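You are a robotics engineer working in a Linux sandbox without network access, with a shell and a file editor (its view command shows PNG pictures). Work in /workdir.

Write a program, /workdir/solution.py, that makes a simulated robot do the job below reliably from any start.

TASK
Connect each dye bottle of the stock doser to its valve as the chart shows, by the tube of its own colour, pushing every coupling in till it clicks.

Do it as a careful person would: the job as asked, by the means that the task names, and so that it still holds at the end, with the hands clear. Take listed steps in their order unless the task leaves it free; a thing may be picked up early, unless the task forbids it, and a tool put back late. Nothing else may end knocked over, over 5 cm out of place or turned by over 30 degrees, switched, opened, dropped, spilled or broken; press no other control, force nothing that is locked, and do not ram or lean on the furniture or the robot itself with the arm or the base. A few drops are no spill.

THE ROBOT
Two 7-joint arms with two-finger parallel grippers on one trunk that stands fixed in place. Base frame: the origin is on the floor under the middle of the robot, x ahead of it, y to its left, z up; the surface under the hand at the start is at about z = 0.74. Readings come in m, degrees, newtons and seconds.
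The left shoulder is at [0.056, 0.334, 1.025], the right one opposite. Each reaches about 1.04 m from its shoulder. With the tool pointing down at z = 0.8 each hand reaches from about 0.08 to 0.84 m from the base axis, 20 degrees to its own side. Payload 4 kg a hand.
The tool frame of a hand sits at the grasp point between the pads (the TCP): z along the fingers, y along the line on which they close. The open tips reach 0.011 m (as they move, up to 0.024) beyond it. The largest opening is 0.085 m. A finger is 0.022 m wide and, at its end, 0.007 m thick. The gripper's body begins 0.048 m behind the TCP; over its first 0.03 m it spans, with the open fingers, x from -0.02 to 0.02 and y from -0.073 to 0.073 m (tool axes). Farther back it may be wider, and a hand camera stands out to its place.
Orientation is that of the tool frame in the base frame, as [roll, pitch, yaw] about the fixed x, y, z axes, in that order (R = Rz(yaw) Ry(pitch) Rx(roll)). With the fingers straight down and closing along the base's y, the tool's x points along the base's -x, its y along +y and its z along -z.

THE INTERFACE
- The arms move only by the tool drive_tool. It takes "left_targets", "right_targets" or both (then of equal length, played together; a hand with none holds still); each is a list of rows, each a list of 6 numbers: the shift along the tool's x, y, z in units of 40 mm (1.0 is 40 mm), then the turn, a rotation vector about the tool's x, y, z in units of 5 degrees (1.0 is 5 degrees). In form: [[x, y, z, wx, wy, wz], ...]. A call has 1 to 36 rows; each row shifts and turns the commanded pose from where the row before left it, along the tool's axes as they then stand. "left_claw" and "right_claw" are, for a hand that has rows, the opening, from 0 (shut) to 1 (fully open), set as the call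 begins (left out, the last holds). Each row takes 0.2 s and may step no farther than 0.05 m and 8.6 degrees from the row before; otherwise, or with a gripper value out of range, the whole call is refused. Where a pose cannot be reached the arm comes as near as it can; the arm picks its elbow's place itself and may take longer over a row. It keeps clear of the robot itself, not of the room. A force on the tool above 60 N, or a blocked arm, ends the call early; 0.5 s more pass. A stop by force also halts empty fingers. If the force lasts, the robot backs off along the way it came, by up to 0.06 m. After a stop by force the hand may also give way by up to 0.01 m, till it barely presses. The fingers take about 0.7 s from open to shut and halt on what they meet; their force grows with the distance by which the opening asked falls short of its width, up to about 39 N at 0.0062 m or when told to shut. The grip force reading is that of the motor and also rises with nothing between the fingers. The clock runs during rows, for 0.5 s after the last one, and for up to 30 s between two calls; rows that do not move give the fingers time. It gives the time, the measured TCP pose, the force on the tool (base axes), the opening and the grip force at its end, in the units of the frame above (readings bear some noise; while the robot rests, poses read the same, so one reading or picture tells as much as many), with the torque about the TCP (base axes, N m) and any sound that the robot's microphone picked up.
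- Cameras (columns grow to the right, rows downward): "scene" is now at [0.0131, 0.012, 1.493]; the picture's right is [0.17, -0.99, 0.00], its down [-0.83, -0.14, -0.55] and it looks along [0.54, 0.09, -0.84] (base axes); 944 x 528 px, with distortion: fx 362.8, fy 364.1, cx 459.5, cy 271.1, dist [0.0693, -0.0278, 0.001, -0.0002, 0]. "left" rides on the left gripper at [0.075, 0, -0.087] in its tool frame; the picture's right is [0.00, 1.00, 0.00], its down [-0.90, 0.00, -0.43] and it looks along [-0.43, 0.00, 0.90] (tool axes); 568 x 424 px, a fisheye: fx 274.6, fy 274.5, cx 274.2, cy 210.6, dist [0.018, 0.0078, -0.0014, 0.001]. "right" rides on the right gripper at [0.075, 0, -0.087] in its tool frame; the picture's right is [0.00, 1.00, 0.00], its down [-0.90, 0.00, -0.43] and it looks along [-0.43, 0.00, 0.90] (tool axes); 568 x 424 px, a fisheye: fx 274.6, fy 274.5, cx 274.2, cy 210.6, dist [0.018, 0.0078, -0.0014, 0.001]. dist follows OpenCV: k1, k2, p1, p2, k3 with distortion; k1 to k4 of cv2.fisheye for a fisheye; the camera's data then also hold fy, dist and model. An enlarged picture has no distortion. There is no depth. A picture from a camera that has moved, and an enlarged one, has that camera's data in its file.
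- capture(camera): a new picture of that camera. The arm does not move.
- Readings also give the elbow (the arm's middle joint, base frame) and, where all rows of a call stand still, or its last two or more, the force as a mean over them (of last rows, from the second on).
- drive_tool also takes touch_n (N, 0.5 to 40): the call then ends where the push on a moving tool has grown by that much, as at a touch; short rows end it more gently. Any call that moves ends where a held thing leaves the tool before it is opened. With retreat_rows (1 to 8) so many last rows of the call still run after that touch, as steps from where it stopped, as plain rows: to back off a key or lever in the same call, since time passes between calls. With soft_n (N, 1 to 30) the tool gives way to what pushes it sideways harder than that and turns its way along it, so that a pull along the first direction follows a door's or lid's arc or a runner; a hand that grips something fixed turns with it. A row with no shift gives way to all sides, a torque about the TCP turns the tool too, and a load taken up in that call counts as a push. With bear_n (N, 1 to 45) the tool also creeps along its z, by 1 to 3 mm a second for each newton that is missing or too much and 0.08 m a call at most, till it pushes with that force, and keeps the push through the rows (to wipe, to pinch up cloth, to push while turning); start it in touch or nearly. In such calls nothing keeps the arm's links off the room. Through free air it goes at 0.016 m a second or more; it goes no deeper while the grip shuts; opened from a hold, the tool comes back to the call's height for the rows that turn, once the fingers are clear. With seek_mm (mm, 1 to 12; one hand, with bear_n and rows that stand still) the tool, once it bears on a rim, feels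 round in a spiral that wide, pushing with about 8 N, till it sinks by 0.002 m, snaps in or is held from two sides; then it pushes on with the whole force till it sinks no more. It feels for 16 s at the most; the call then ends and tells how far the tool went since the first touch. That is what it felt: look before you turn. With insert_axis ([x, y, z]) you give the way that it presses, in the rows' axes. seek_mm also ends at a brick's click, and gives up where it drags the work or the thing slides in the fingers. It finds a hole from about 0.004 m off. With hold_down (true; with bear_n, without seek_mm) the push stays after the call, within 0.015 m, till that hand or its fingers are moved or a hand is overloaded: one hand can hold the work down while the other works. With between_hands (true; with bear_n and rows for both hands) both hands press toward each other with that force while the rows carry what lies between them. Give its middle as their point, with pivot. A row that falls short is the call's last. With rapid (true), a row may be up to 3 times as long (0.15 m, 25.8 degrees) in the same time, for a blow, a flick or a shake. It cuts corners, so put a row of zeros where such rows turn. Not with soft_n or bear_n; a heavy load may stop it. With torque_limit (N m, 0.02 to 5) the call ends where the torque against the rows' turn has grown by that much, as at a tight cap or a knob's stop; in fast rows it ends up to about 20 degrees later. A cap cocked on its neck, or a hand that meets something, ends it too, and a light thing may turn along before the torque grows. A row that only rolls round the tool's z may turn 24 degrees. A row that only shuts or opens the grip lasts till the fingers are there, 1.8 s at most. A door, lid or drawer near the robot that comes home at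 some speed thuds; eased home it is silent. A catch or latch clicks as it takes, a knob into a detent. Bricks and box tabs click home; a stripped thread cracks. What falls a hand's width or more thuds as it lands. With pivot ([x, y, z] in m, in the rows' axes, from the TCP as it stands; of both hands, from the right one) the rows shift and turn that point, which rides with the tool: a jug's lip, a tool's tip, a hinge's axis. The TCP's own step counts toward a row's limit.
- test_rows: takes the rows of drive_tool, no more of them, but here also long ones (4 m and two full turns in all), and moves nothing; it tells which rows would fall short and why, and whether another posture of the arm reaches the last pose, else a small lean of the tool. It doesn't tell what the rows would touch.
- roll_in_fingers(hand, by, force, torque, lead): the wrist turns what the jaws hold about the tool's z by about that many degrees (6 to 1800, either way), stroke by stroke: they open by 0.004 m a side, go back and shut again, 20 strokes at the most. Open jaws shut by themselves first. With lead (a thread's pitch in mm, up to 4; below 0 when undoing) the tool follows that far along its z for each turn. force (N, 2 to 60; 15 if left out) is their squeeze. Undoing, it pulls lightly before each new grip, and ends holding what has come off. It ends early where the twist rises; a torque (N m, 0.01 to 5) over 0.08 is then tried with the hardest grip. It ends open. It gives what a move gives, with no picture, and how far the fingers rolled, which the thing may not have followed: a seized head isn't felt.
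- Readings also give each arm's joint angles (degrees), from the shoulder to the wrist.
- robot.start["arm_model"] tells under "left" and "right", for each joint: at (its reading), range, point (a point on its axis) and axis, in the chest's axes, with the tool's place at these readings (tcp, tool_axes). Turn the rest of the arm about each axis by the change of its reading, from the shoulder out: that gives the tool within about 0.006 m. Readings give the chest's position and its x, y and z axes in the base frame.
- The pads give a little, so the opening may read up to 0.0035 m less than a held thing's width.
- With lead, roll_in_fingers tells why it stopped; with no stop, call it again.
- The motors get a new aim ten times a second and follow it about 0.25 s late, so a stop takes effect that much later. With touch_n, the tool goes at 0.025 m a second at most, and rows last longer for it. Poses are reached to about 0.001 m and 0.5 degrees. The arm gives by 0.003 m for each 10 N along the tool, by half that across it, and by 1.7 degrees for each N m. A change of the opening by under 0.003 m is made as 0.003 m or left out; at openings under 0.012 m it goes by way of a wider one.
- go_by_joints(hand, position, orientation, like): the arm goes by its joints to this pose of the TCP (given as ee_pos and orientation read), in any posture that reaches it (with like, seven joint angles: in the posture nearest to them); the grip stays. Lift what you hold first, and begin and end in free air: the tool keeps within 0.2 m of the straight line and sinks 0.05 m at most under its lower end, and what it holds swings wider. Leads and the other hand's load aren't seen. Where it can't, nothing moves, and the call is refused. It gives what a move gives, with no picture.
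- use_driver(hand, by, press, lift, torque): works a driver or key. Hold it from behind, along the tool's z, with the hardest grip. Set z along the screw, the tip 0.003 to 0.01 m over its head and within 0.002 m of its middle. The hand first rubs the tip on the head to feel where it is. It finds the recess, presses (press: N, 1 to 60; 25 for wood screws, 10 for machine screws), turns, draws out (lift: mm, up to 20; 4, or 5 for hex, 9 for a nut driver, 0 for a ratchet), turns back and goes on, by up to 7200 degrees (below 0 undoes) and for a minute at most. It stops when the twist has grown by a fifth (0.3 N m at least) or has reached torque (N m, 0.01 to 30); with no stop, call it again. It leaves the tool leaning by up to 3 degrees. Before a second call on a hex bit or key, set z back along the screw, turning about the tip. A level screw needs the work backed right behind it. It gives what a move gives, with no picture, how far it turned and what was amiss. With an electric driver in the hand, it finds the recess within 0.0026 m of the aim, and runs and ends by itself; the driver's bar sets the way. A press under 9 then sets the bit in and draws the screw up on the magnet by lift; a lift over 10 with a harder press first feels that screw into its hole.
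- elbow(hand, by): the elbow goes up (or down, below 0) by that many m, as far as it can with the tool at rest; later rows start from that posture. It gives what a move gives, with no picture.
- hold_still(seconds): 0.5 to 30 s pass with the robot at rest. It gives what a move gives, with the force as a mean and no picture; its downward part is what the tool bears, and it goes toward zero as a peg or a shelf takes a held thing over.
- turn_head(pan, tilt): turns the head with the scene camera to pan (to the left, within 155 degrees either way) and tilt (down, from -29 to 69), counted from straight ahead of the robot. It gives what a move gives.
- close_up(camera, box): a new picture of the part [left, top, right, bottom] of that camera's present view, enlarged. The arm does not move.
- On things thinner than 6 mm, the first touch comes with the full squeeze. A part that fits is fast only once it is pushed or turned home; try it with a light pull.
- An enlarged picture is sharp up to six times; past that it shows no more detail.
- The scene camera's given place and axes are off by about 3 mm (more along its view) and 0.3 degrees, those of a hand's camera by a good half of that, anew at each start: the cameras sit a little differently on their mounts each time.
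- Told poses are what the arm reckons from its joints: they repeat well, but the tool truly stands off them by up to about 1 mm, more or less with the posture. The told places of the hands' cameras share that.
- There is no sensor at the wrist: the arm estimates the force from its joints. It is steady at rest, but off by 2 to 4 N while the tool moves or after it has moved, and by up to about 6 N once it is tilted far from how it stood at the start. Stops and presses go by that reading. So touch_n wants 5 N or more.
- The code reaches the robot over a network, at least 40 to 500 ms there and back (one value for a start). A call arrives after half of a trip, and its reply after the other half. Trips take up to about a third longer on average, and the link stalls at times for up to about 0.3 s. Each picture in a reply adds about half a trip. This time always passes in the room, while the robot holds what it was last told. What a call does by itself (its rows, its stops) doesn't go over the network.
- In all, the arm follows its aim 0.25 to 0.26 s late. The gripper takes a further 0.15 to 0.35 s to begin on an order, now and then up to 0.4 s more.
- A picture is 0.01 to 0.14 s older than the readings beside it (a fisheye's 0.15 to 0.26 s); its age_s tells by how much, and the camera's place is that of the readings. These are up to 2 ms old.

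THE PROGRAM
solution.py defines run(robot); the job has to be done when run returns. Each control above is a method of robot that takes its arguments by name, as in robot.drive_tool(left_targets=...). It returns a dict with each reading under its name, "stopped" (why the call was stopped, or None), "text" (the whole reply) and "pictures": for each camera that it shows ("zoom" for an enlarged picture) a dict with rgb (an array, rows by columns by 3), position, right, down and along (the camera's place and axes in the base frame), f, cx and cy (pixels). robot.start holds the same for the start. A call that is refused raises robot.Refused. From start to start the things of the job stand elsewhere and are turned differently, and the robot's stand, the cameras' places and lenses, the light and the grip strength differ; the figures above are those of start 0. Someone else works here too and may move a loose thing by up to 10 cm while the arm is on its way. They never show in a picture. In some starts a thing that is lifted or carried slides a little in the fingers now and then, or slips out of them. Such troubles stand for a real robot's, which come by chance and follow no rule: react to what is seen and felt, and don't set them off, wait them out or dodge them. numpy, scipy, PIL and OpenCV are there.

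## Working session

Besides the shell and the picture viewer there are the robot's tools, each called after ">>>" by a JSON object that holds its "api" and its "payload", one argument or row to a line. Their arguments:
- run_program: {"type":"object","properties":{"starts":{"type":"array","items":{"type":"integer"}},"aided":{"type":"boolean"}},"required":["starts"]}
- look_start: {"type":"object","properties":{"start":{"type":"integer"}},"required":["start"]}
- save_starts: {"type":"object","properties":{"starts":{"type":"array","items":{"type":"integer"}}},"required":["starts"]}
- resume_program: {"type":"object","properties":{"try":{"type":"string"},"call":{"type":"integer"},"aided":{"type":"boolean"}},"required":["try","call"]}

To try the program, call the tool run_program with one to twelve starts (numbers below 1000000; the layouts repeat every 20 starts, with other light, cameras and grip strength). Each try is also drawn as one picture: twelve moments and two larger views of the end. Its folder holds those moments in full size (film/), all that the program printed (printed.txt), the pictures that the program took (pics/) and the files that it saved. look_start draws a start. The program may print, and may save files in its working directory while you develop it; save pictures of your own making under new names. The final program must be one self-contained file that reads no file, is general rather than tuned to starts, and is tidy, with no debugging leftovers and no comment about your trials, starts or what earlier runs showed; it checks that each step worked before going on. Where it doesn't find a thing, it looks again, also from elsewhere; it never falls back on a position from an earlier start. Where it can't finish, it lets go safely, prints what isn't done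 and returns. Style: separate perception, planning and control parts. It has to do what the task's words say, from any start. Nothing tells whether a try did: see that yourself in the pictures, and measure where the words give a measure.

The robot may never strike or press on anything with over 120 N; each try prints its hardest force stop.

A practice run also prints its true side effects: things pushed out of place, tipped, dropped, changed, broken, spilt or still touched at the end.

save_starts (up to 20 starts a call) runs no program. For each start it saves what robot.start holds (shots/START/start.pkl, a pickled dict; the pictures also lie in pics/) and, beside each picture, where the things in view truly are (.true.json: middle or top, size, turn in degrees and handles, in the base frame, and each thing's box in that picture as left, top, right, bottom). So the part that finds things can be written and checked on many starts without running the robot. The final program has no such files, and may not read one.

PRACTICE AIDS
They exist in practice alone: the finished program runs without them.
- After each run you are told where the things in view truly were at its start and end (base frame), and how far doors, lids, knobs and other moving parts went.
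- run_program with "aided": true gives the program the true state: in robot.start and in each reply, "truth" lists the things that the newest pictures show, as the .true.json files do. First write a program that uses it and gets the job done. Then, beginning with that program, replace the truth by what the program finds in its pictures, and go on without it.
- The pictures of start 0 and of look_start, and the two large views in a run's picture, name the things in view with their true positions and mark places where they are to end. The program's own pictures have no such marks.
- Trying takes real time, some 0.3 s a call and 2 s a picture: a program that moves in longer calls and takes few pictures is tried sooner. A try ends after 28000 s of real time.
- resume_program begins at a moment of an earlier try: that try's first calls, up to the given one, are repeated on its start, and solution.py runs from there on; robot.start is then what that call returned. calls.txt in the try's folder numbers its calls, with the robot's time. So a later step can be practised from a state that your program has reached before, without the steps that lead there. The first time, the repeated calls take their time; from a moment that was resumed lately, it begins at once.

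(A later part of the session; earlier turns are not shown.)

View /workdir/view/m1.png

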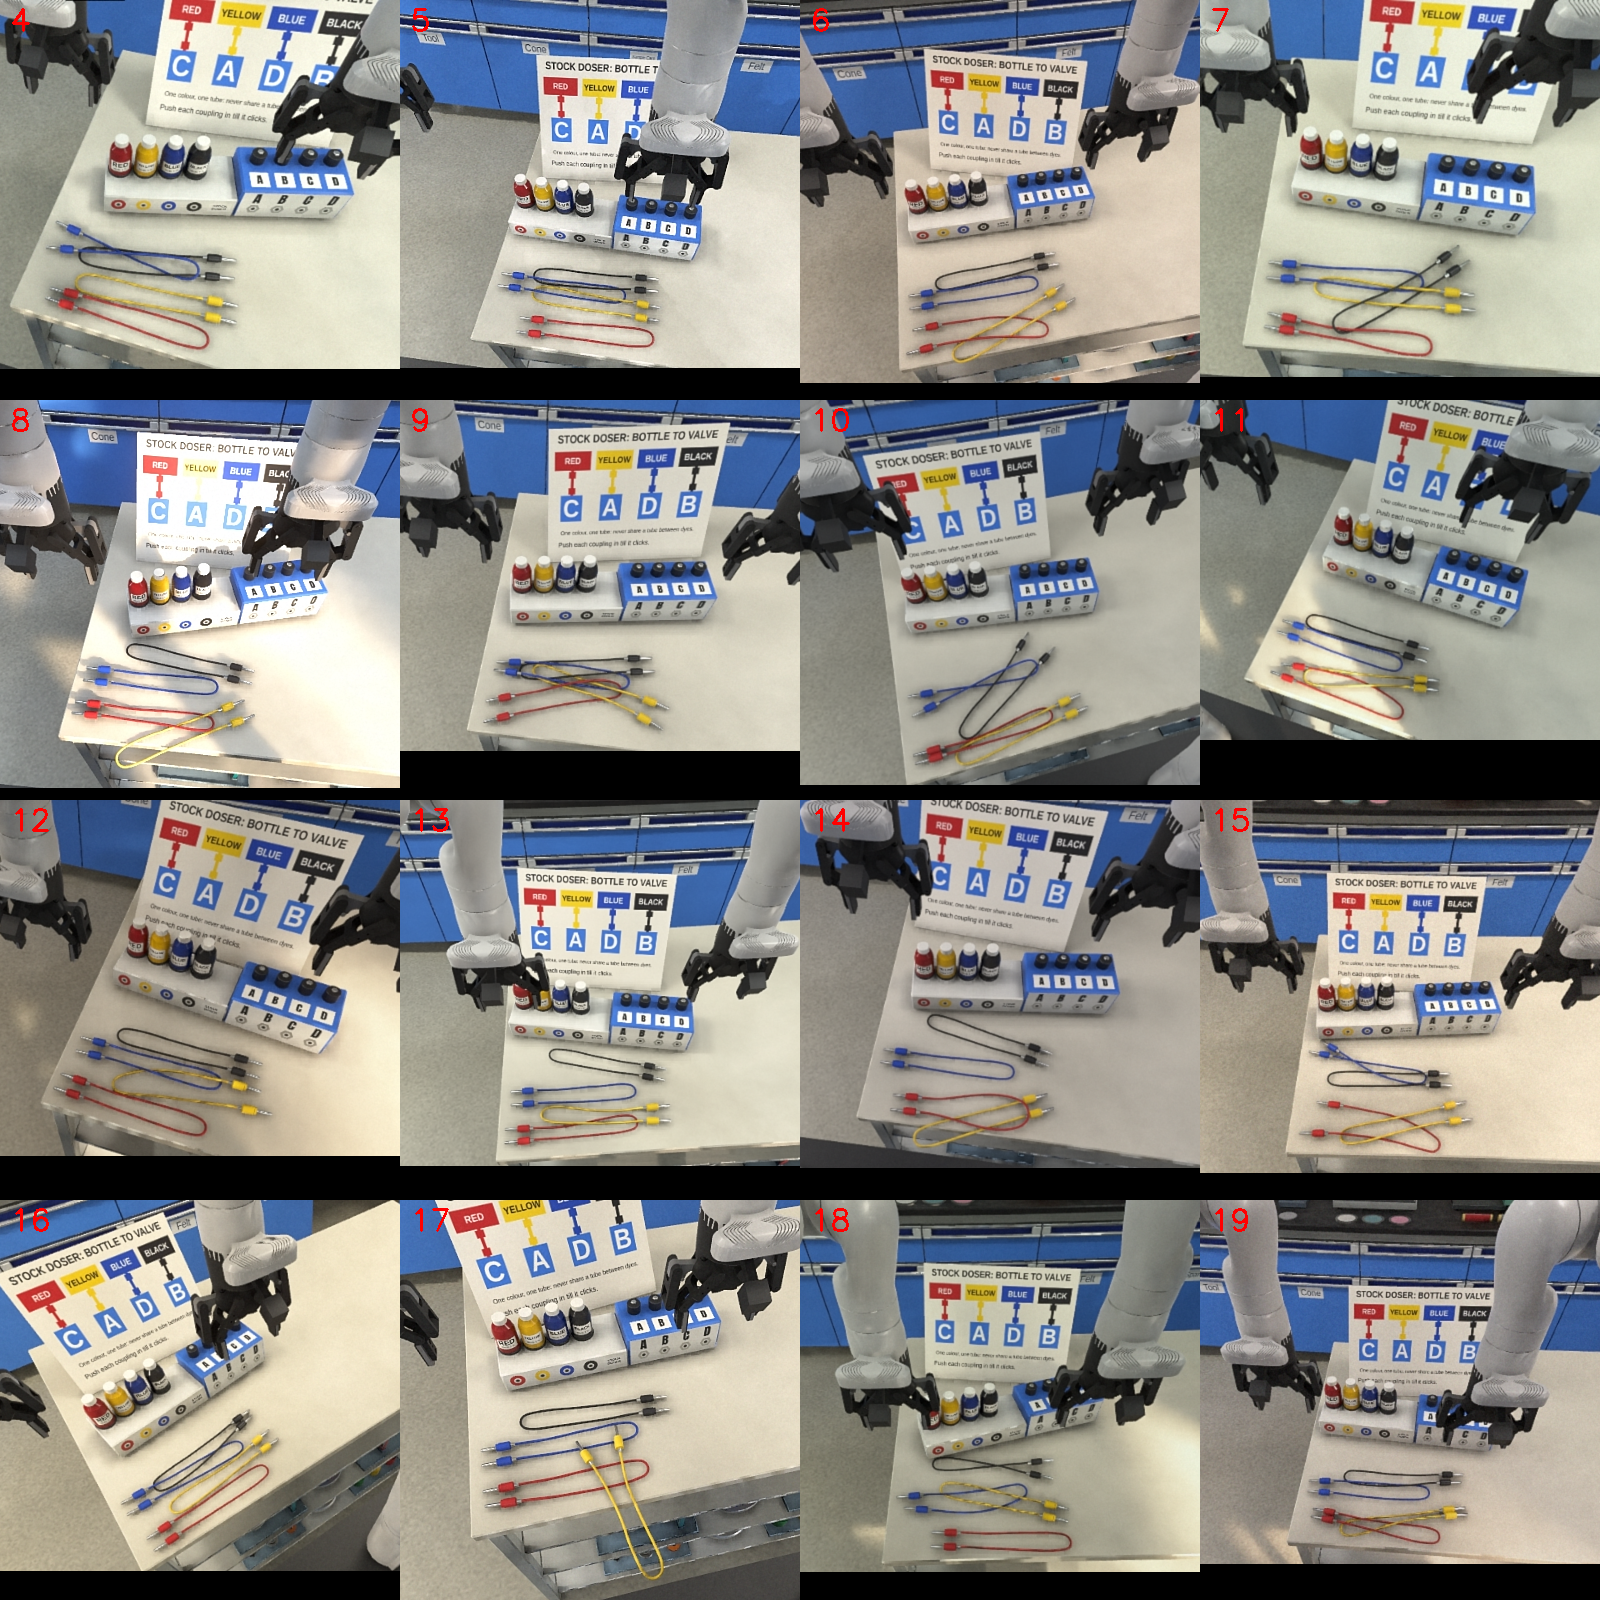

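```bash
cd /workdir; cat > dev/base.py <<'E'
import numpy as np, cv2, pickle, time
from scipy.spatial.transform import Rotation as Rot, Slerp

def pose(r, hand):
    return np.array(r[hand+'_ee_pos'],float), Rot.from_euler('xyz', r[hand+'_orientation'], degrees=True).as_matrix()

def rows_between(p0,R0,p1,R1,step=0.04,turn=7.0):
    rv=Rot.from_matrix(R0.T@R1).as_rotvec()
    n=max(1,int(np.ceil(max(np.linalg.norm(p1-p0)/step, np.degrees(np.linalg.norm(rv))/turn))))
    rows=[]
    for i in range(n):
        R=R0@Rot.from_rotvec(rv*i/n).as_matrix()
        rows.append(list(R.T@(p1-p0)/n/0.04)+list(np.degrees(rv/n)/5))
    return [[float(v) for v in r] for r in rows]

def toolR(yaw,lean=0.0):
    """fingers down, camera side (tool x) toward -heading; lean>0 tips the fingers toward heading"""
    base=np.array([[-1,0,0],[0,1,0],[0,0,-1.]])
    return Rot.from_euler('z',yaw,degrees=True).as_matrix()@Rot.from_euler('y',-lean,degrees=True).as_matrix()@base

class Bot:
    def __init__(s,robot):
        s.r=robot; s.last=robot.start; s.n=0
    def pose(s,h): return pose(s.last,h)
    def move(s,h,p,R=None,claw=None,step=0.04,turn=7.0,**kw):
        p0,R0=s.pose(h)
        if R is None: R=R0
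        rows=rows_between(p0,R0,np.array(p,float),R,step,turn)
        for i in range(0,len(rows),36):
            a={h+'_targets':rows[i:i+36]}
            if claw is not None: a[h+'_claw']=claw
            s.last=s.r.drive_tool(**a,**kw)
            if s.last['stopped']: print('stopped',s.last['stopped']); break
        return s.last
    def grip(s,h,claw,n=1):
        s.last=s.r.drive_tool(**{h+'_targets':[[0]*6]*n,h+'_claw':claw})
        return s.last
    def save(s,name,o):
        pickle.dump(o,open(name+'.pkl','wb'))
def project(c,P):
    P=np.atleast_2d(np.array(P,float))-c['position']
    q=np.stack([P@c['right'],P@c['down'],P@c['along']],1)
    K=np.array([[c['f'],0,c['cx']],[0,c.get('fy',c['f']),c['cy']],[0,0,1]])
    d=np.array(c.get('dist',[0]*5),float)
    if c.get('model')=='fisheye':
        return cv2.fisheye.projectPoints(q[None],np.zeros(3),np.zeros(3),K,d)[0][0]
    return cv2.projectPoints(q,np.zeros(3),np.zeros(3),K,d)[0][:,0]
E
cat dev/base.py > solution.py; cat >> solution.py <<'E'

def run(robot):
    b=Bot(robot)
    T=robot.start['truth']
    print(T)
    if isinstance(T,dict): T=T.get('things',T)
    r=b.move('left',[0.35,0.45,1.1]); print(r['text']); print(r.keys(), r['pictures'].keys())
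    b.move('right',[0.35,-0.45,1.1])
    r=robot.capture(camera='scene'); print(r['text']); c=r['pictures']['scene']
    for P in [[0.62,0.16,0.78],[0.6,-0.15,0.78],[0.33,0.2,0.75],[0.42,-0.1,0.75],[0.78,0.0,0.98]]:
        u,v=project(c,P)[0]
        w=80 if P[2]<0.9 else 120
        r=robot.close_up(camera='scene',box=[int(u-w),int(v-w*0.56),int(u+w),int(v+w*0.56)])
        print(r['text'],{k:v for k,v in r['pictures']['zoom'].items() if k!='rgb'})
    r=b.move('left',[0.52,0.18,0.86],toolR(-6,20)); print(r['text'])
    r=robot.close_up(camera='left',box=[140,40,420,250]); print(r['text'])
    r=b.move('left',[0.36,0.2,0.80],toolR(90,0)); print(r['text'])
    r=robot.close_up(camera='left',box=[140,100,420,310])
    r=b.move('left',[0.35,0.45,1.1],toolR(0,0))
    r=b.move('right',[0.50,-0.15,0.86],toolR(-6,20)); print(r['text'])
    r=robot.close_up(camera='right',box=[140,40,420,250])
E
```

```text
(no output)
```

>>> {"api": "run_program", "payload": {
  "starts": [0],
  "aided": true
}}

```text
start 0: the program ran to its end; ended at 20 s after 15 calls; force stops 0; side effects: none; picture: runs/002_start0/film.png
truly, at the start (base frame, m): red dosing tube middle [0.332, 0.046, 0.743]; red coupling middle [0.301, 0.202, 0.748], turned 80.0 degrees; red coupling middle [0.335, 0.205, 0.748], turned 77.0 degrees; yellow dosing tube middle [0.409, 0.043, 0.744]; yellow coupling middle [0.414, -0.119, 0.748], turned 45.0 degrees; yellow coupling middle [0.365, -0.109, 0.748], turned -22.0 degrees; blue dosing tube middle [0.418, 0.063, 0.746]; blue coupling middle [0.382, 0.219, 0.748], turned -25.0 degrees; blue coupling middle [0.44, 0.222, 0.748], turned -29.0 degrees; black dosing tube middle [0.483, 0.082, 0.743]; black coupling middle [0.485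, -0.078, 0.748], turned -17.0 degrees; black coupling middle [0.451, -0.072, 0.748], turned -136.0 degrees; stock doser middle [0.666, -0.004, 0.812], turned -96.0 degrees
truly, at the end (base frame, m): red dosing tube middle [0.332, 0.046, 0.743]; red coupling middle [0.301, 0.202, 0.748], turned 80.0 degrees; red coupling middle [0.335, 0.205, 0.748], turned 77.0 degrees; yellow dosing tube middle [0.409, 0.043, 0.744]; yellow coupling middle [0.414, -0.119, 0.748], turned 45.0 degrees; yellow coupling middle [0.365, -0.109, 0.748], turned -22.0 degrees; blue dosing tube middle [0.418, 0.063, 0.746]; blue coupling middle [0.382, 0.219, 0.748], turned -25.0 degrees; blue coupling middle [0.44, 0.222, 0.748], turned -29.0 degrees; black dosing tube middle [0.483, 0.082, 0.743]; black coupling middle [0.485, -0.078, 0.748], turned -17.0 degrees; black coupling middle [0.451, -0.072, 0.748], turned -136.0 degrees; stock doser middle [0.666, -0.004, 0.812], turned -96.0 degrees; tube chart middle [0.884, -0.053, 0.873], turned -86.0 degrees
'f': 1448.1, 'cx': 228.1, 'cy': 862.7, 'age_s': 0.023}
time_s: 9.6
left_ee_pos: [0.5204, 0.1799, 0.8596]
left_orientation: [179.9, 19.8, 174.1]
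left_contact_force: [-0.2, 0.9, 1.6]
left_moment: [-0.1, -0.13, 0.06]
left_width: 0.085
left_grip_force: 0.0
left_joint angles: [-22.2, 50.0, -71.0, 113.9, 78.7, 56.0, 98.3]
left_elbow: [0.3509, 0.459, 1.2999]
right_ee_pos: [0.3502, -0.4497, 1.1002]
right_orientation: [-179.9, 0.0, 179.9]
right_contact_force: [-0.5, 2.6, 0.0]
right_moment: [-0.38, -0.11, 0.13]
right_width: 0.085
right_grip_force: 0.0
right_joint angles: [-91.9, 25.9, -100.4, 94.8, 25.5, 90.2, 170.3]
right_elbow: [0.0409, -0.508, 1.4061]
left joints allow a turn about the tool's z of: [80.0, -360.0]
chest position: [-0.0001, -0.0001, 1.0249]
chest axes: [[1.0, -0.0001, 0.0], [0.0001, 1.0, 0.0], [0.0, 0.0, 1.0]]
head pan, tilt: [9.9, 56.9]
1.61 times; it has an f, cx and cy of its own
time_s: 13.3
left_ee_pos: [0.3615, 0.2005, 0.7997]
left_orientation: [-179.6, 0.0, -89.7]
left_contact_force: [1.0, -0.1, 0.4]
left_moment: [0.16, 0.13, 0.01]
left_width: 0.085
left_grip_force: 0.0
left_joint angles: [-16.6, 43.8, -58.3, 126.5, 58.8, 43.8, 7.1]
left_elbow: [0.333, 0.4199, 1.332]
right_ee_pos: [0.3503, -0.4498, 1.1001]
right_orientation: [-180.0, 0.0, 179.9]
right_contact_force: [-0.9, 2.7, 0.1]
right_moment: [-0.36, -0.14, 0.14]
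right_width: 0.085
right_grip_force: 0.0
right_joint angles: [-91.8, 26.0, -100.4, 94.8, 25.5, 90.2, 170.3]
right_elbow: [0.0409, -0.508, 1.4061]
left joints allow a turn about the tool's z of: [190.0, -310.0]
chest position: [-0.0001, -0.0001, 1.0249]
chest axes: [[1.0, 0.0, 0.0], [0.0, 1.0, 0.0], [0.0, 0.0, 1.0]]
head pan, tilt: [9.9, 56.9]
time_s: 20.0
left_ee_pos: [0.3517, 0.45, 1.0996]
left_orientation: [-179.8, 0.2, 179.8]
left_contact_force: [-1.1, -1.5, -0.2]
left_moment: [0.24, -0.19, -0.12]
left_width: 0.085
left_grip_force: 0.0
left_joint angles: [-71.1, 54.6, -125.5, 95.1, 47.0, 114.6, 134.6]
left_elbow: [0.1561, 0.657, 1.2731]
right_ee_pos: [0.4993, -0.1491, 0.8599]
right_orientation: [-179.9, 20.0, 174.1]
right_contact_force: [1.0, 1.6, -0.5]
right_moment: [-0.37, -0.13, -0.06]
right_width: 0.085
right_grip_force: 0.0
right_joint angles: [-2.2, 36.0, -46.2, 113.7, 65.0, 42.7, 88.1]
right_elbow: [0.3029, -0.346, 1.3682]
right joints allow a turn about the tool's z of: [360.0, -90.0]
chest position: [-0.0001, -0.0001, 1.0249]
chest axes: [[1.0, 0.0, 0.0], [0.0, 1.0, 0.0], [0.0, 0.0, 1.0]]
head pan, tilt: [9.9, 56.9]
```

```bash
cd /workdir; ls runs runs/002_start0 runs/002_start0/pics; cat runs/002_start0/calls.txt; head -c 3500 runs/002_start0/printed.txt | tail -c 1800; grep -n "times\|dict_keys" runs/002_start0/printed.txt
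```

```text
runs:
002_start0

runs/002_start0:
calls.txt
film
film.png
pics
printed.txt
solution.py

runs/002_start0/pics:
000_left.json
000_left.png
000_right.json
000_right.png
000_scene.json
000_scene.png
004_scene.json
004_scene.png
005_zoom.json
005_zoom.png
006_zoom.json
006_zoom.png
007_zoom.json
007_zoom.png
008_zoom.json
008_zoom.png
009_zoom.json
009_zoom.png
011_zoom.json
011_zoom.png
014_zoom.json
014_zoom.png
018_zoom.json
018_zoom.png
1 1.7 s drive_tool
2 5.4 s drive_tool
3 5.5 s capture
4 5.8 s close_up
5 6.1 s close_up
6 6.3 s close_up
7 6.6 s close_up
8 6.8 s close_up
9 9.6 s drive_tool
10 9.8 s close_up
11 13.3 s drive_tool
12 13.5 s close_up
13 16.8 s drive_tool
14 20.0 s drive_tool
15 20.2 s close_up
7, 0.017, 0.066], 'yaw': -17.0, 'tilt': 90, 'foot_top_z': [0.74, 0.757]}, {'name': 'black coupling', 'centre': [0.451, -0.072, 0.748], 'size': [0.017, 0.017, 0.066], 'yaw': -136.0, 'tilt': 90, 'foot_top_z': [0.74, 0.757]}, {'name': 'stock doser', 'centre': [0.666, -0.004, 0.812], 'size': [0.48, 0.12, 0.144], 'yaw': -96.0, 'tilt': 0, 'foot_top_z': [0.74, 0.884]}]
time_s: 1.7
left_ee_pos: [0.3496, 0.4499, 1.1002]
left_orientation: [-179.9, 0.1, -180.0]
left_contact_force: [1.3, -1.3, -0.1]
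left_moment: [0.19, 0.06, -0.05]
left_width: 0.085
left_grip_force: 0.0
left_joint angles: [-80.3, 44.1, -115.7, 95.1, 40.2, 103.6, 147.8]
left_elbow: [0.094, 0.617, 1.331]
right_ee_pos: [0.4451, -0.1161, 1.0818]
right_orientation: [-180.0, 0.0, 179.9]
right_contact_force: [-0.8, 0.2, -0.1]
right_moment: [-0.05, -0.1, 0.07]
right_width: 0.085
right_grip_force: 0.1
right_joint angles: [8.3, 20.5, -30.6, 77.8, 10.3, 84.5, 141.6]
right_elbow: [0.2029, -0.3151, 1.42]
left joints allow a turn about the tool's z of: [40.0, -360.0]
chest position: [-0.0001, -0.0001, 1.0249]
chest axes: [[1.0, 0.0001, 0.0], [-0.0001, 1.0, 0.0], [0.0, 0.0, 1.0]]
head pan, tilt: [9.9, 56.9]
dict_keys(['stopped', 'text', 'time_s', 'left_ee_pos', 'left_orientation', 'left_contact_force', 'left_moment', 'left_width', 'left_grip_force', 'left_joint angles', 'left_elbow', 'right_ee_pos', 'right_orientation', 'right_contact_force', 'right_moment', 'right_width', 'right_grip_force', 'right_joint angles', 'right_elbow', "left joints allow a turn about the tool's z of", 'chest position', 'chest axes', 'head pan, tilt', 'truth', 'pictures']) dict_keys([])
taken
5.86 times; it has an f, cx and cy of its own {'position': array([0.0131, 0.012 , 1.493 ]), 'right': array([ 0.1714, -0.9852,  0.    ]), 'down': array([-0.8254, -0.23:dict_keys(['stopped', 'text', 'time_s', 'left_ee_pos', 'left_orientation', 'left_contact_force', 'left_moment', 'left_width', 'left_grip_force', 'left_joint angles', 'left_elbow', 'right_ee_pos', 'right_orientation', 'right_contact_force', 'right_moment', 'right_width', 'right_grip_force', 'right_joint angles', 'right_elbow', "left joints allow a turn about the tool's z of", 'chest position', 'chest axes', 'head pan, tilt', 'truth', 'pictures']) dict_keys([])
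25:5.86 times; it has an f, cx and cy of its own {'position': array([0.0131, 0.012 , 1.493 ]), 'right': array([ 0.1714, -0.9852,  0.    ]), 'down': array([-0.8254, -0.1436, -0.546 ]), 'along': array([ 0.5379,  0.0936, -0.8378]), 'f': 2126.0, 'cx': 567.6, 'cy': 564.4, 'age_s': 0.049}
26:5.91 times; it has an f, cx and cy of its own {'position': array([0.0131, 0.012 , 1.493 ]), 'right': array([ 0.1715, -0.9852,  0.    ]), 'down': array([-0.8254, -0.1437, -0.546 ]), 'along': array([ 0.5379,  0.0936, -0.8378]), 'f': 2145.8, 'cx': -143.3, 'cy': 435.4, 'age_s': 0.043}
27:5.93 times; it has an f, cx and cy of its own {'position': array([0.0131, 0.012 , 1.493 ]), 'right': array([ 0.1715, -0.9852,  0.    ]), 'down': array([-0.8254, -0.1437, -0.546 ]), 'along': array([ 0.5379,  0.0936, -0.8378]), 'f': 2149.8, 'cx': 820.4, 'cy': -45.9, 'age_s': 0.036}
28:5.92 times; it has an f, cx and cy of its own {'position': array([0.0131, 0.012 , 1.493 ]), 'right': array([ 0.1715, -0.9852,  0.    ]), 'down': array([-0.8254, -0.1437, -0.546 ]), 'along': array([ 0.5379,  0.0936, -0.8378]), 'f': 2147.8, 'cx': 12.7, 'cy': 41.8, 'age_s': 0.03}
29:3.99 times; it has an f, cx and cy of its own {'position': array([0.0131, 0.012 , 1.493 ]), 'right': array([ 0.1715, -0.9852,  0.    ]), 'down': array([-0.8254, -0.1437, -0.546 ]), 'along': array([ 0.5379,  0.0936, -0.8378]), 'f': 1448.1, 'cx': 228.1, 'cy': 862.7, 'age_s': 0.023}
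51:1.61 times; it has an f, cx and cy of its own
```

```bash
cd /workdir; cat > dev/tile.py <<'E'
import sys, cv2, numpy as np
out=sys.argv[1]; cols=int(sys.argv[2]); W=int(sys.argv[3])
ims=[cv2.imread(f) for f in sys.argv[4:]]
ims=[cv2.resize(i,(W,int(i.shape[0]*W/i.shape[1])),interpolation=cv2.INTER_AREA if i.shape[1]>W else cv2.INTER_CUBIC) for i in ims]
for i,f in zip(ims,sys.argv[4:]): cv2.putText(i,f.split('/')[-1][:-4],(4,14),0,0.5,(255,0,255),1)
rows=[]
for k in range(0,len(ims),cols):
    r=ims[k:k+cols]; H=max(i.shape[0] for i in r)
    c=np.zeros((H,W*cols,3),np.uint8)
    for j,i in enumerate(r): c[:i.shape[0],j*W:(j+1)*W]=i
    rows.append(c)
cv2.imwrite(out,np.vstack(rows))
E
cd runs/002_start0/pics; python3 /workdir/dev/tile.py /workdir/view/t.png 2 940 005_zoom.png 006_zoom.png 007_zoom.png 008_zoom.png; python3 /workdir/dev/tile.py /workdir/view/t2.png 2 700 009_zoom.png 011_zoom.png 014_zoom.png 018_zoom.png; python3 -c "
import cv2,glob
for f in sorted(glob.glob('*zoom.png')): print(f,cv2.imread(f).shape)"; cat 011_zoom.json
```

```text
005_zoom.png (523, 944, 3)
006_zoom.png (523, 944, 3)
007_zoom.png (523, 944, 3)
008_zoom.png (523, 944, 3)
009_zoom.png (523, 944, 3)
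011_zoom.png (568, 568, 3)
014_zoom.png (568, 568, 3)
018_zoom.png (568, 568, 3)
{"position": [0.4201, 0.1909, 0.9156], "right": [0.1051, 0.9945, 0.001], "down": [0.6986, -0.0746, 0.7116], "along": [0.7077, -0.074, -0.7025], "f": 441.1, "cx": 269.5, "cy": 423.4, "age_s": 0.206}
```

View /workdir/view/t.png

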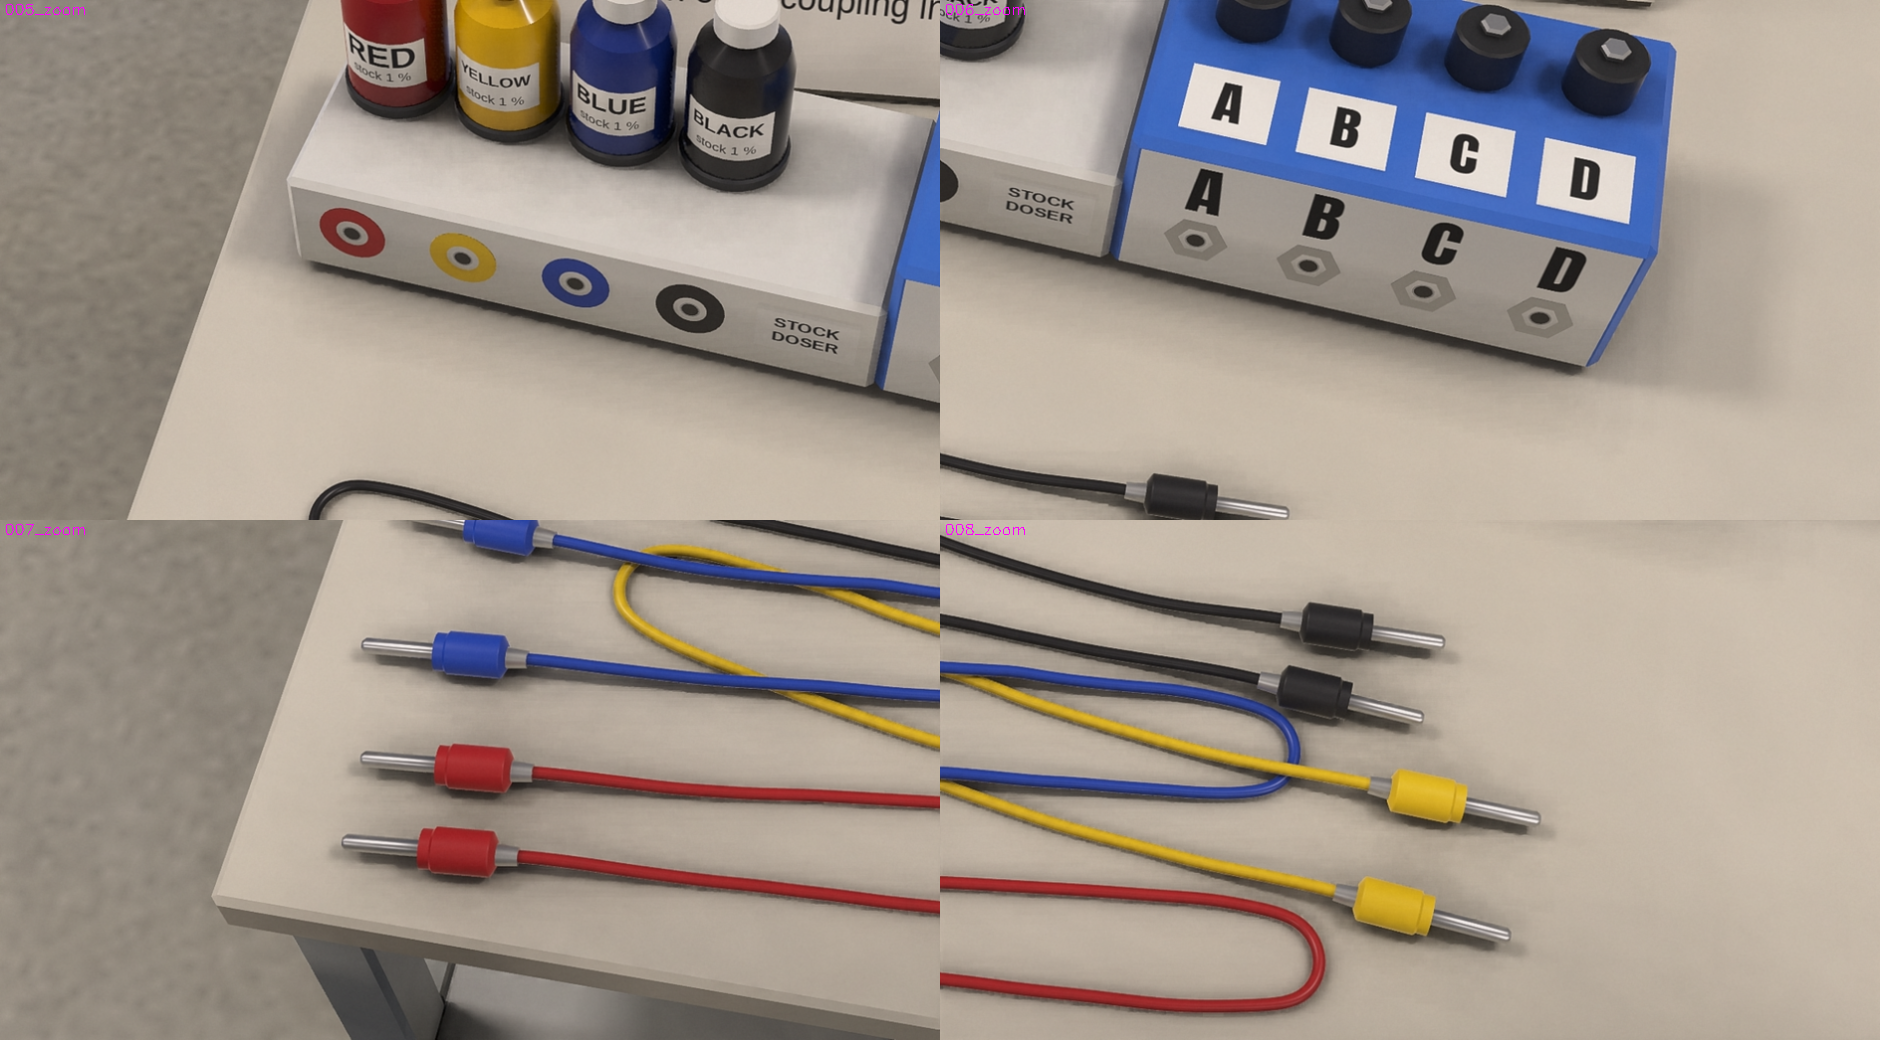

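View /workdir/view/t2.png

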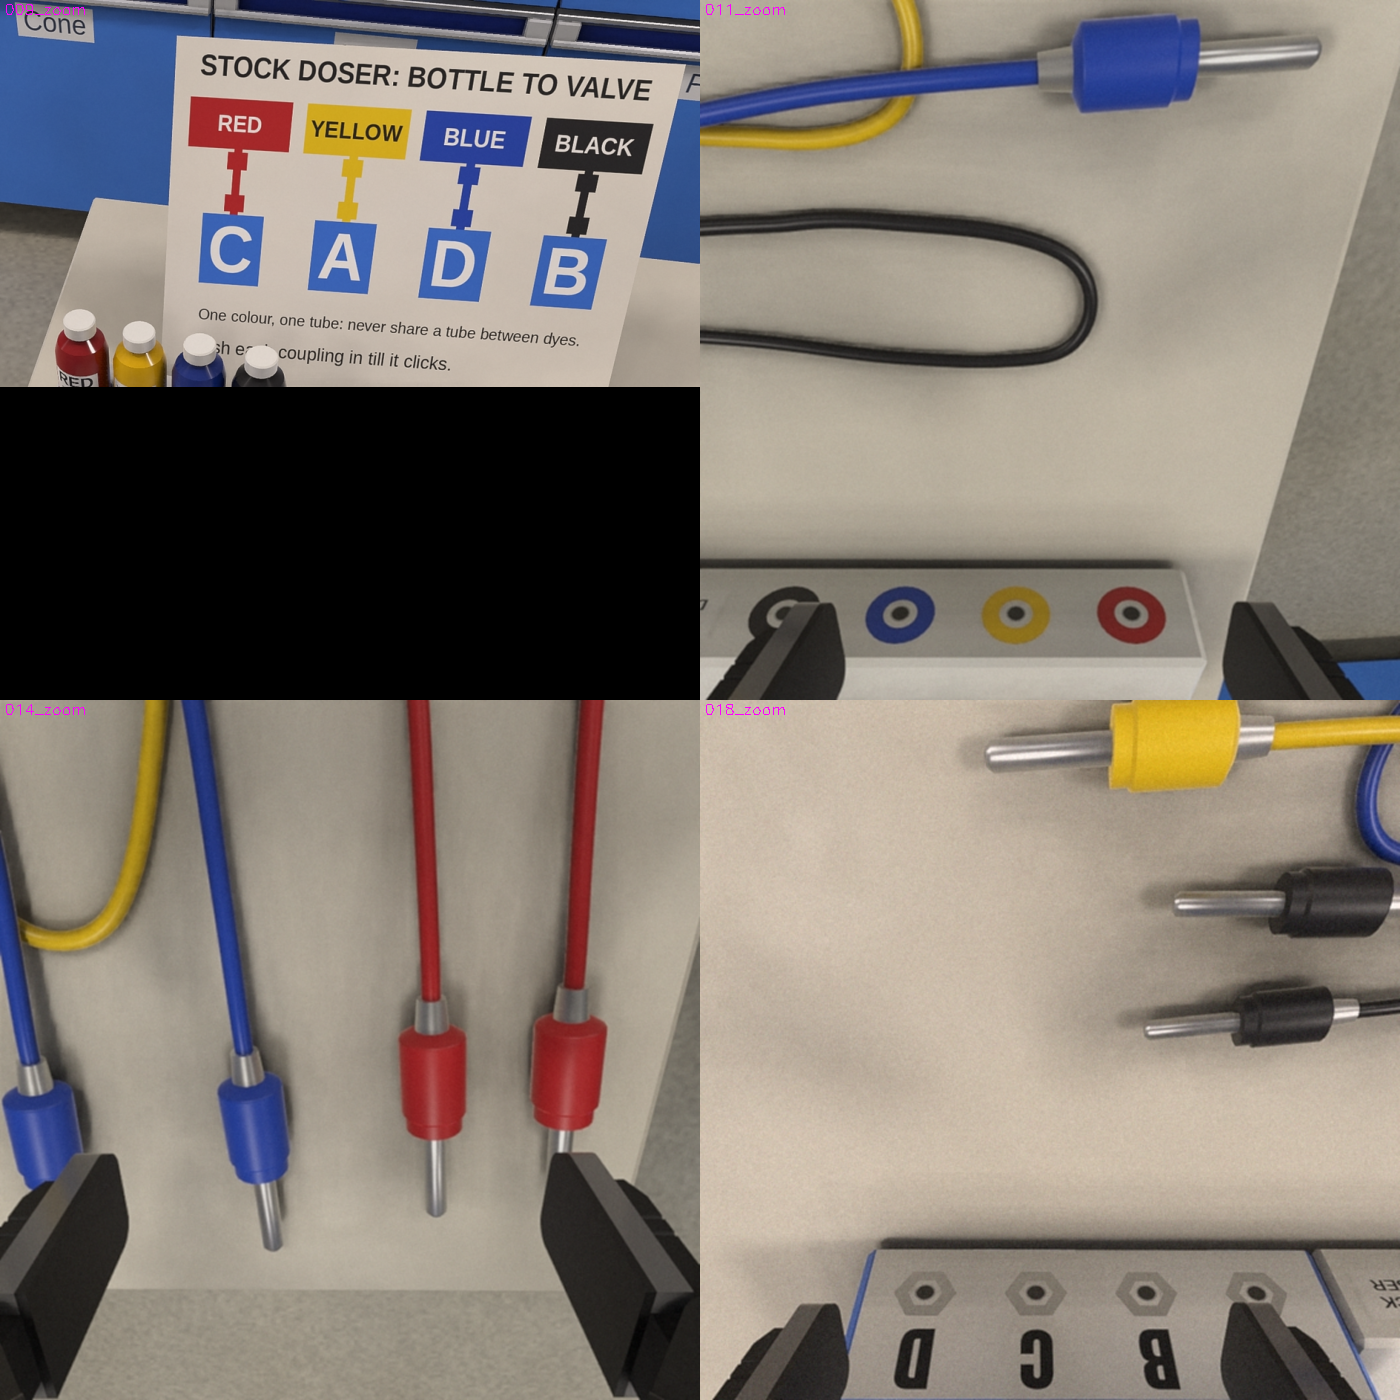

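```bash
cd /workdir; cat > dev/meas.py <<'E'
import cv2, json, numpy as np
def load(f):
    c={k:(np.array(v) if isinstance(v,list) else v) for k,v in json.load(open(f+'.json')).items()}
    c['rgb']=cv2.imread(f+'.png')[:,:,::-1].copy(); return c
def ray(c,u,v):
    d=c['along']+c['right']*(u-c['cx'])/c['f']+c['down']*(v-c['cy'])/c['f']; return d
if __name__=='__main__':
    C=np.array([0.666,-0.004,0.74]); a=np.radians(-6); n=np.array([np.cos(a),np.sin(a),0]); l=np.array([-n[1],n[0],0]); F=C-0.06*n
    for f,pts in [('005',[(352,234),(463,259),(576,285),(690,311),(289,181),(302,256),(885,307),(872,387)]),('006',[(256,241),(370,267),(485,293),(602,320),(202,150),(180,260),(706,259),(649,367)]),('011',[(68,498),(162,498),(256,498),(350,498)]),('018',[(183,481),(272,481),(362,481),(451,481)])]:
        c=load(f'runs/002_start0/pics/{f}_zoom')
        g=cv2.GaussianBlur(c['rgb'].astype(np.float32).mean(2),(0,0),3)
        for i,(u,v) in enumerate(pts):
            if i<4:
                w=g[v-5:v+6,u-5:u+6]; j=np.unravel_index(w.argmin(),w.shape); u+=j[1]-5; v+=j[0]-5
            d=ray(c,u,v); P=c['position']+d*((F-c['position'])@n)/(d@n)
            print(f,u,v,np.round([(P-F)@l,P[2]-0.74],4))
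    c=load('runs/002_start0/pics/007_zoom')
    for u,v in [(342,322),(417,329),(432,331),(492,335),(498,336),(519,338)]:
        d=ray(c,u,v); P=c['position']+d*(0.7485-c['position'][2])/d[2]; print(P.round(4))
E
python3 dev/meas.py
```

```text
005 353 235 [0.2153 0.0378]
005 464 260 [0.1634 0.0373]
005 577 285 [0.1114 0.037 ]
005 692 311 [0.0593 0.0363]
005 289 181 [0.2426 0.0645]
005 302 256 [0.242  0.0155]
005 885 307 [-0.0225  0.0657]
005 872 387 [-0.0236  0.0117]
006 256 242 [-0.0606  0.0346]
006 369 267 [-0.1087  0.0343]
006 485 293 [-0.1574  0.0339]
006 602 320 [-0.2059  0.0329]
006 202 150 [-0.0305  0.0844]
006 180 260 [-0.0307  0.0116]
006 706 259 [-0.2319  0.0833]
006 649 367 [-0.2323  0.0092]
011 68 498 [0.0554 0.0318]
011 162 497 [0.1079 0.0312]
011 256 497 [0.1606 0.0312]
011 350 497 [0.2133 0.0313]
018 182 480 [-0.2099  0.0306]
018 272 480 [-0.1616  0.0306]
018 362 481 [-0.1134  0.0312]
018 451 481 [-0.0657  0.0312]
[0.2997 0.2424 0.7485]
[0.3018 0.2142 0.7485]
[0.302  0.2085 0.7485]
[0.3042 0.1862 0.7485]
[0.3042 0.1839 0.7485]
[0.3048 0.176  0.7485]
```

```bash
cd /workdir; cat >> dev/base.py <<'E'
def zoom_at(robot,cam,P,half):
    u,v=project(cam,P)[0]
    return [int(u-half),int(v-half),int(u+half),int(v+half)]
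CAMI=dict(f=274.6,fy=274.5,cx=274.2,cy=210.6,dist=[0.018,0.0078,-0.0014,0.001],model='fisheye')
def handcam(p,R):
    c=dict(CAMI); c['position']=p+R@[0.075,0,-0.087]; c['right']=R@[0,1,0]; c['down']=R@[-0.903,0,-0.43]; c['along']=R@[-0.43,0,0.903]; return c
E
cat dev/base.py > solution.py; cat >> solution.py <<'E'

def run(robot):
    b=Bot(robot)
    C=np.array([0.666,-0.004,0.74]); a=np.radians(-6); n=np.array([np.cos(a),np.sin(a),0]); l=np.array([-n[1],n[0],0]); F=C-0.06*n; Z=np.array([0,0,1.])
    for h,o,sg in (('left','right',-1),('right','left',1)):
        b.move(o,[0.35,0.45*sg,1.1],toolR(0))
        for s,back,up,yaw,lean in [(0.136,0.08,0.07,0,35),(0.136,0.04,0.14,0,10),(0.05,0.08,0.06,25,30),(0.0,0.12,0.1,0,30),(-0.05,0.08,0.06,-25,30),(-0.136,0.04,0.14,0,10),(-0.136,0.08,0.07,0,35)]:
            r=b.move(h,F+l*s-n*back+Z*up,toolR(yaw-6,lean))
            tgt=F+l*(s+np.tan(np.radians(yaw))*back)+Z*0.033
            box=zoom_at(robot,handcam(*b.pose(h)),tgt,150 if s else 200)
            r=robot.close_up(camera=h,box=box); print(box,r['text'])
E
```

```text
(no output)
```

>>> {"api": "run_program", "payload": {
  "starts": [0]
}}

```text
start 0: the program crashed; ended at 11 s after 7 calls; force stops 0; side effects: none; picture: runs/003_start0/film.png
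truly, at the start (base frame, m): red dosing tube middle [0.332, 0.046, 0.743]; red coupling middle [0.301, 0.202, 0.748], turned 80.0 degrees; red coupling middle [0.335, 0.205, 0.748], turned 77.0 degrees; yellow dosing tube middle [0.409, 0.043, 0.744]; yellow coupling middle [0.414, -0.119, 0.748], turned 45.0 degrees; yellow coupling middle [0.365, -0.109, 0.748], turned -22.0 degrees; blue dosing tube middle [0.418, 0.063, 0.746]; blue coupling middle [0.382, 0.219, 0.748], turned -25.0 degrees; blue coupling middle [0.44, 0.222, 0.748], turned -29.0 degrees; black dosing tube middle [0.483, 0.082, 0.743]; black coupling middle [0.485, -0.078, 0.748], turned -17.0 degrees; black coupling middle [0.451, -0.072, 0.748], turned -136.0 degrees; stock doser middle [0.666, -0.004, 0.812], turned -96.0 degrees
truly, at the end (base frame, m): red dosing tube middle [0.332, 0.046, 0.743]; red coupling middle [0.301, 0.202, 0.748], turned 80.0 degrees; red coupling middle [0.335, 0.205, 0.748], turned 77.0 degrees; yellow dosing tube middle [0.409, 0.043, 0.744]; yellow coupling middle [0.414, -0.119, 0.748], turned 45.0 degrees; yellow coupling middle [0.365, -0.109, 0.748], turned -22.0 degrees; blue dosing tube middle [0.418, 0.063, 0.746]; blue coupling middle [0.382, 0.219, 0.748], turned -25.0 degrees; blue coupling middle [0.44, 0.222, 0.748], turned -29.0 degrees; black dosing tube middle [0.483, 0.082, 0.743]; black coupling middle [0.485, -0.078, 0.748], turned -17.0 degrees; black coupling middle [0.451, -0.072, 0.748], turned -136.0 degrees; stock doser middle [0.666, -0.004, 0.812], turned -96.0 degrees; tube chart middle [0.884, -0.053, 0.873], turned -86.0 degrees
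[124, 112, 424, 412] 1.38 times; it has an f, cx and cy of its own
[123, 60, 423, 360] 1.53 times; it has an f, cx and cy of its own
Traceback (most recent call last):
  File "solution.py", line 64, in run
    r=robot.close_up(camera=h,box=box); print(box,r['text'])
Refused: 438 is not a number from 0 to 424
```

```bash
cd /workdir; sed -i 's/return \[int(u-half),int(v-half),int(u+half),int(v+half)\]/return [max(0,int(u-half)),max(0,int(v-half)),min(568,int(u+half)),min(424,int(v+half))]/' dev/base.py solution.py; sed -i 's/150 if s else 200/110 if s else 170/' solution.py
```

```text
(no output)
```

>>> {"api": "run_program", "payload": {
  "starts": [0],
  "aided": true
}}

```text
start 0: the program ran to its end; ended at 42 s after 30 calls; force stops 0; side effects: none; picture: runs/004_start0/film.png
truly, at the start (base frame, m): red dosing tube middle [0.332, 0.046, 0.743]; red coupling middle [0.301, 0.202, 0.748], turned 80.0 degrees; red coupling middle [0.335, 0.205, 0.748], turned 77.0 degrees; yellow dosing tube middle [0.409, 0.043, 0.744]; yellow coupling middle [0.414, -0.119, 0.748], turned 45.0 degrees; yellow coupling middle [0.365, -0.109, 0.748], turned -22.0 degrees; blue dosing tube middle [0.418, 0.063, 0.746]; blue coupling middle [0.382, 0.219, 0.748], turned -25.0 degrees; blue coupling middle [0.44, 0.222, 0.748], turned -29.0 degrees; black dosing tube middle [0.483, 0.082, 0.743]; black coupling middle [0.485, -0.078, 0.748], turned -17.0 degrees; black coupling middle [0.451, -0.072, 0.748], turned -136.0 degrees; stock doser middle [0.666, -0.004, 0.812], turned -96.0 degrees
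truly, at the end (base frame, m): red dosing tube middle [0.332, 0.046, 0.743]; red coupling middle [0.301, 0.202, 0.748], turned 80.0 degrees; red coupling middle [0.335, 0.205, 0.748], turned 77.0 degrees; yellow dosing tube middle [0.409, 0.043, 0.744]; yellow coupling middle [0.414, -0.119, 0.748], turned 45.0 degrees; yellow coupling middle [0.365, -0.109, 0.748], turned -22.0 degrees; blue dosing tube middle [0.418, 0.063, 0.746]; blue coupling middle [0.382, 0.219, 0.748], turned -25.0 degrees; blue coupling middle [0.44, 0.222, 0.748], turned -29.0 degrees; black dosing tube middle [0.483, 0.082, 0.743]; black coupling middle [0.485, -0.078, 0.748], turned -17.0 degrees; black coupling middle [0.451, -0.072, 0.748], turned -136.0 degrees; stock doser middle [0.666, -0.004, 0.812], turned -96.0 degrees; tube chart middle [0.884, -0.053, 0.873], turned -86.0 degrees
[164, 152, 384, 372] 2.16 times; it has an f, cx and cy of its own
[164, 101, 384, 321] 2.32 times; it has an f, cx and cy of its own
[163, 178, 383, 398] 2.06 times; it has an f, cx and cy of its own
[103, 87, 443, 424] 1.14 times; it has an f, cx and cy of its own
[165, 179, 385, 399] 2.06 times; it has an f, cx and cy of its own
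[163, 101, 383, 321] 2.31 times; it has an f, cx and cy of its own
[164, 150, 384, 370] 2.17 times; it has an f, cx and cy of its own
[164, 153, 384, 373] 2.16 times; it has an f, cx and cy of its own
[163, 102, 383, 322] 2.31 times; it has an f, cx and cy of its own
[164, 176, 384, 396] 2.07 times; it has an f, cx and cy of its own
[103, 88, 443, 424] 1.14 times; it has an f, cx and cy of its own
[164, 177, 384, 397] 2.07 times; it has an f, cx and cy of its own
[164, 101, 384, 321] 2.32 times; it has an f, cx and cy of its own
[164, 152, 384, 372] 2.16 times; it has an f, cx and cy of its own
```

```bash
cd /workdir; d=$(ls -d runs/* | tail -1); python3 dev/tile.py view/t.png 5 380 $d/pics/*zoom.png
```

```text
(no output)
```

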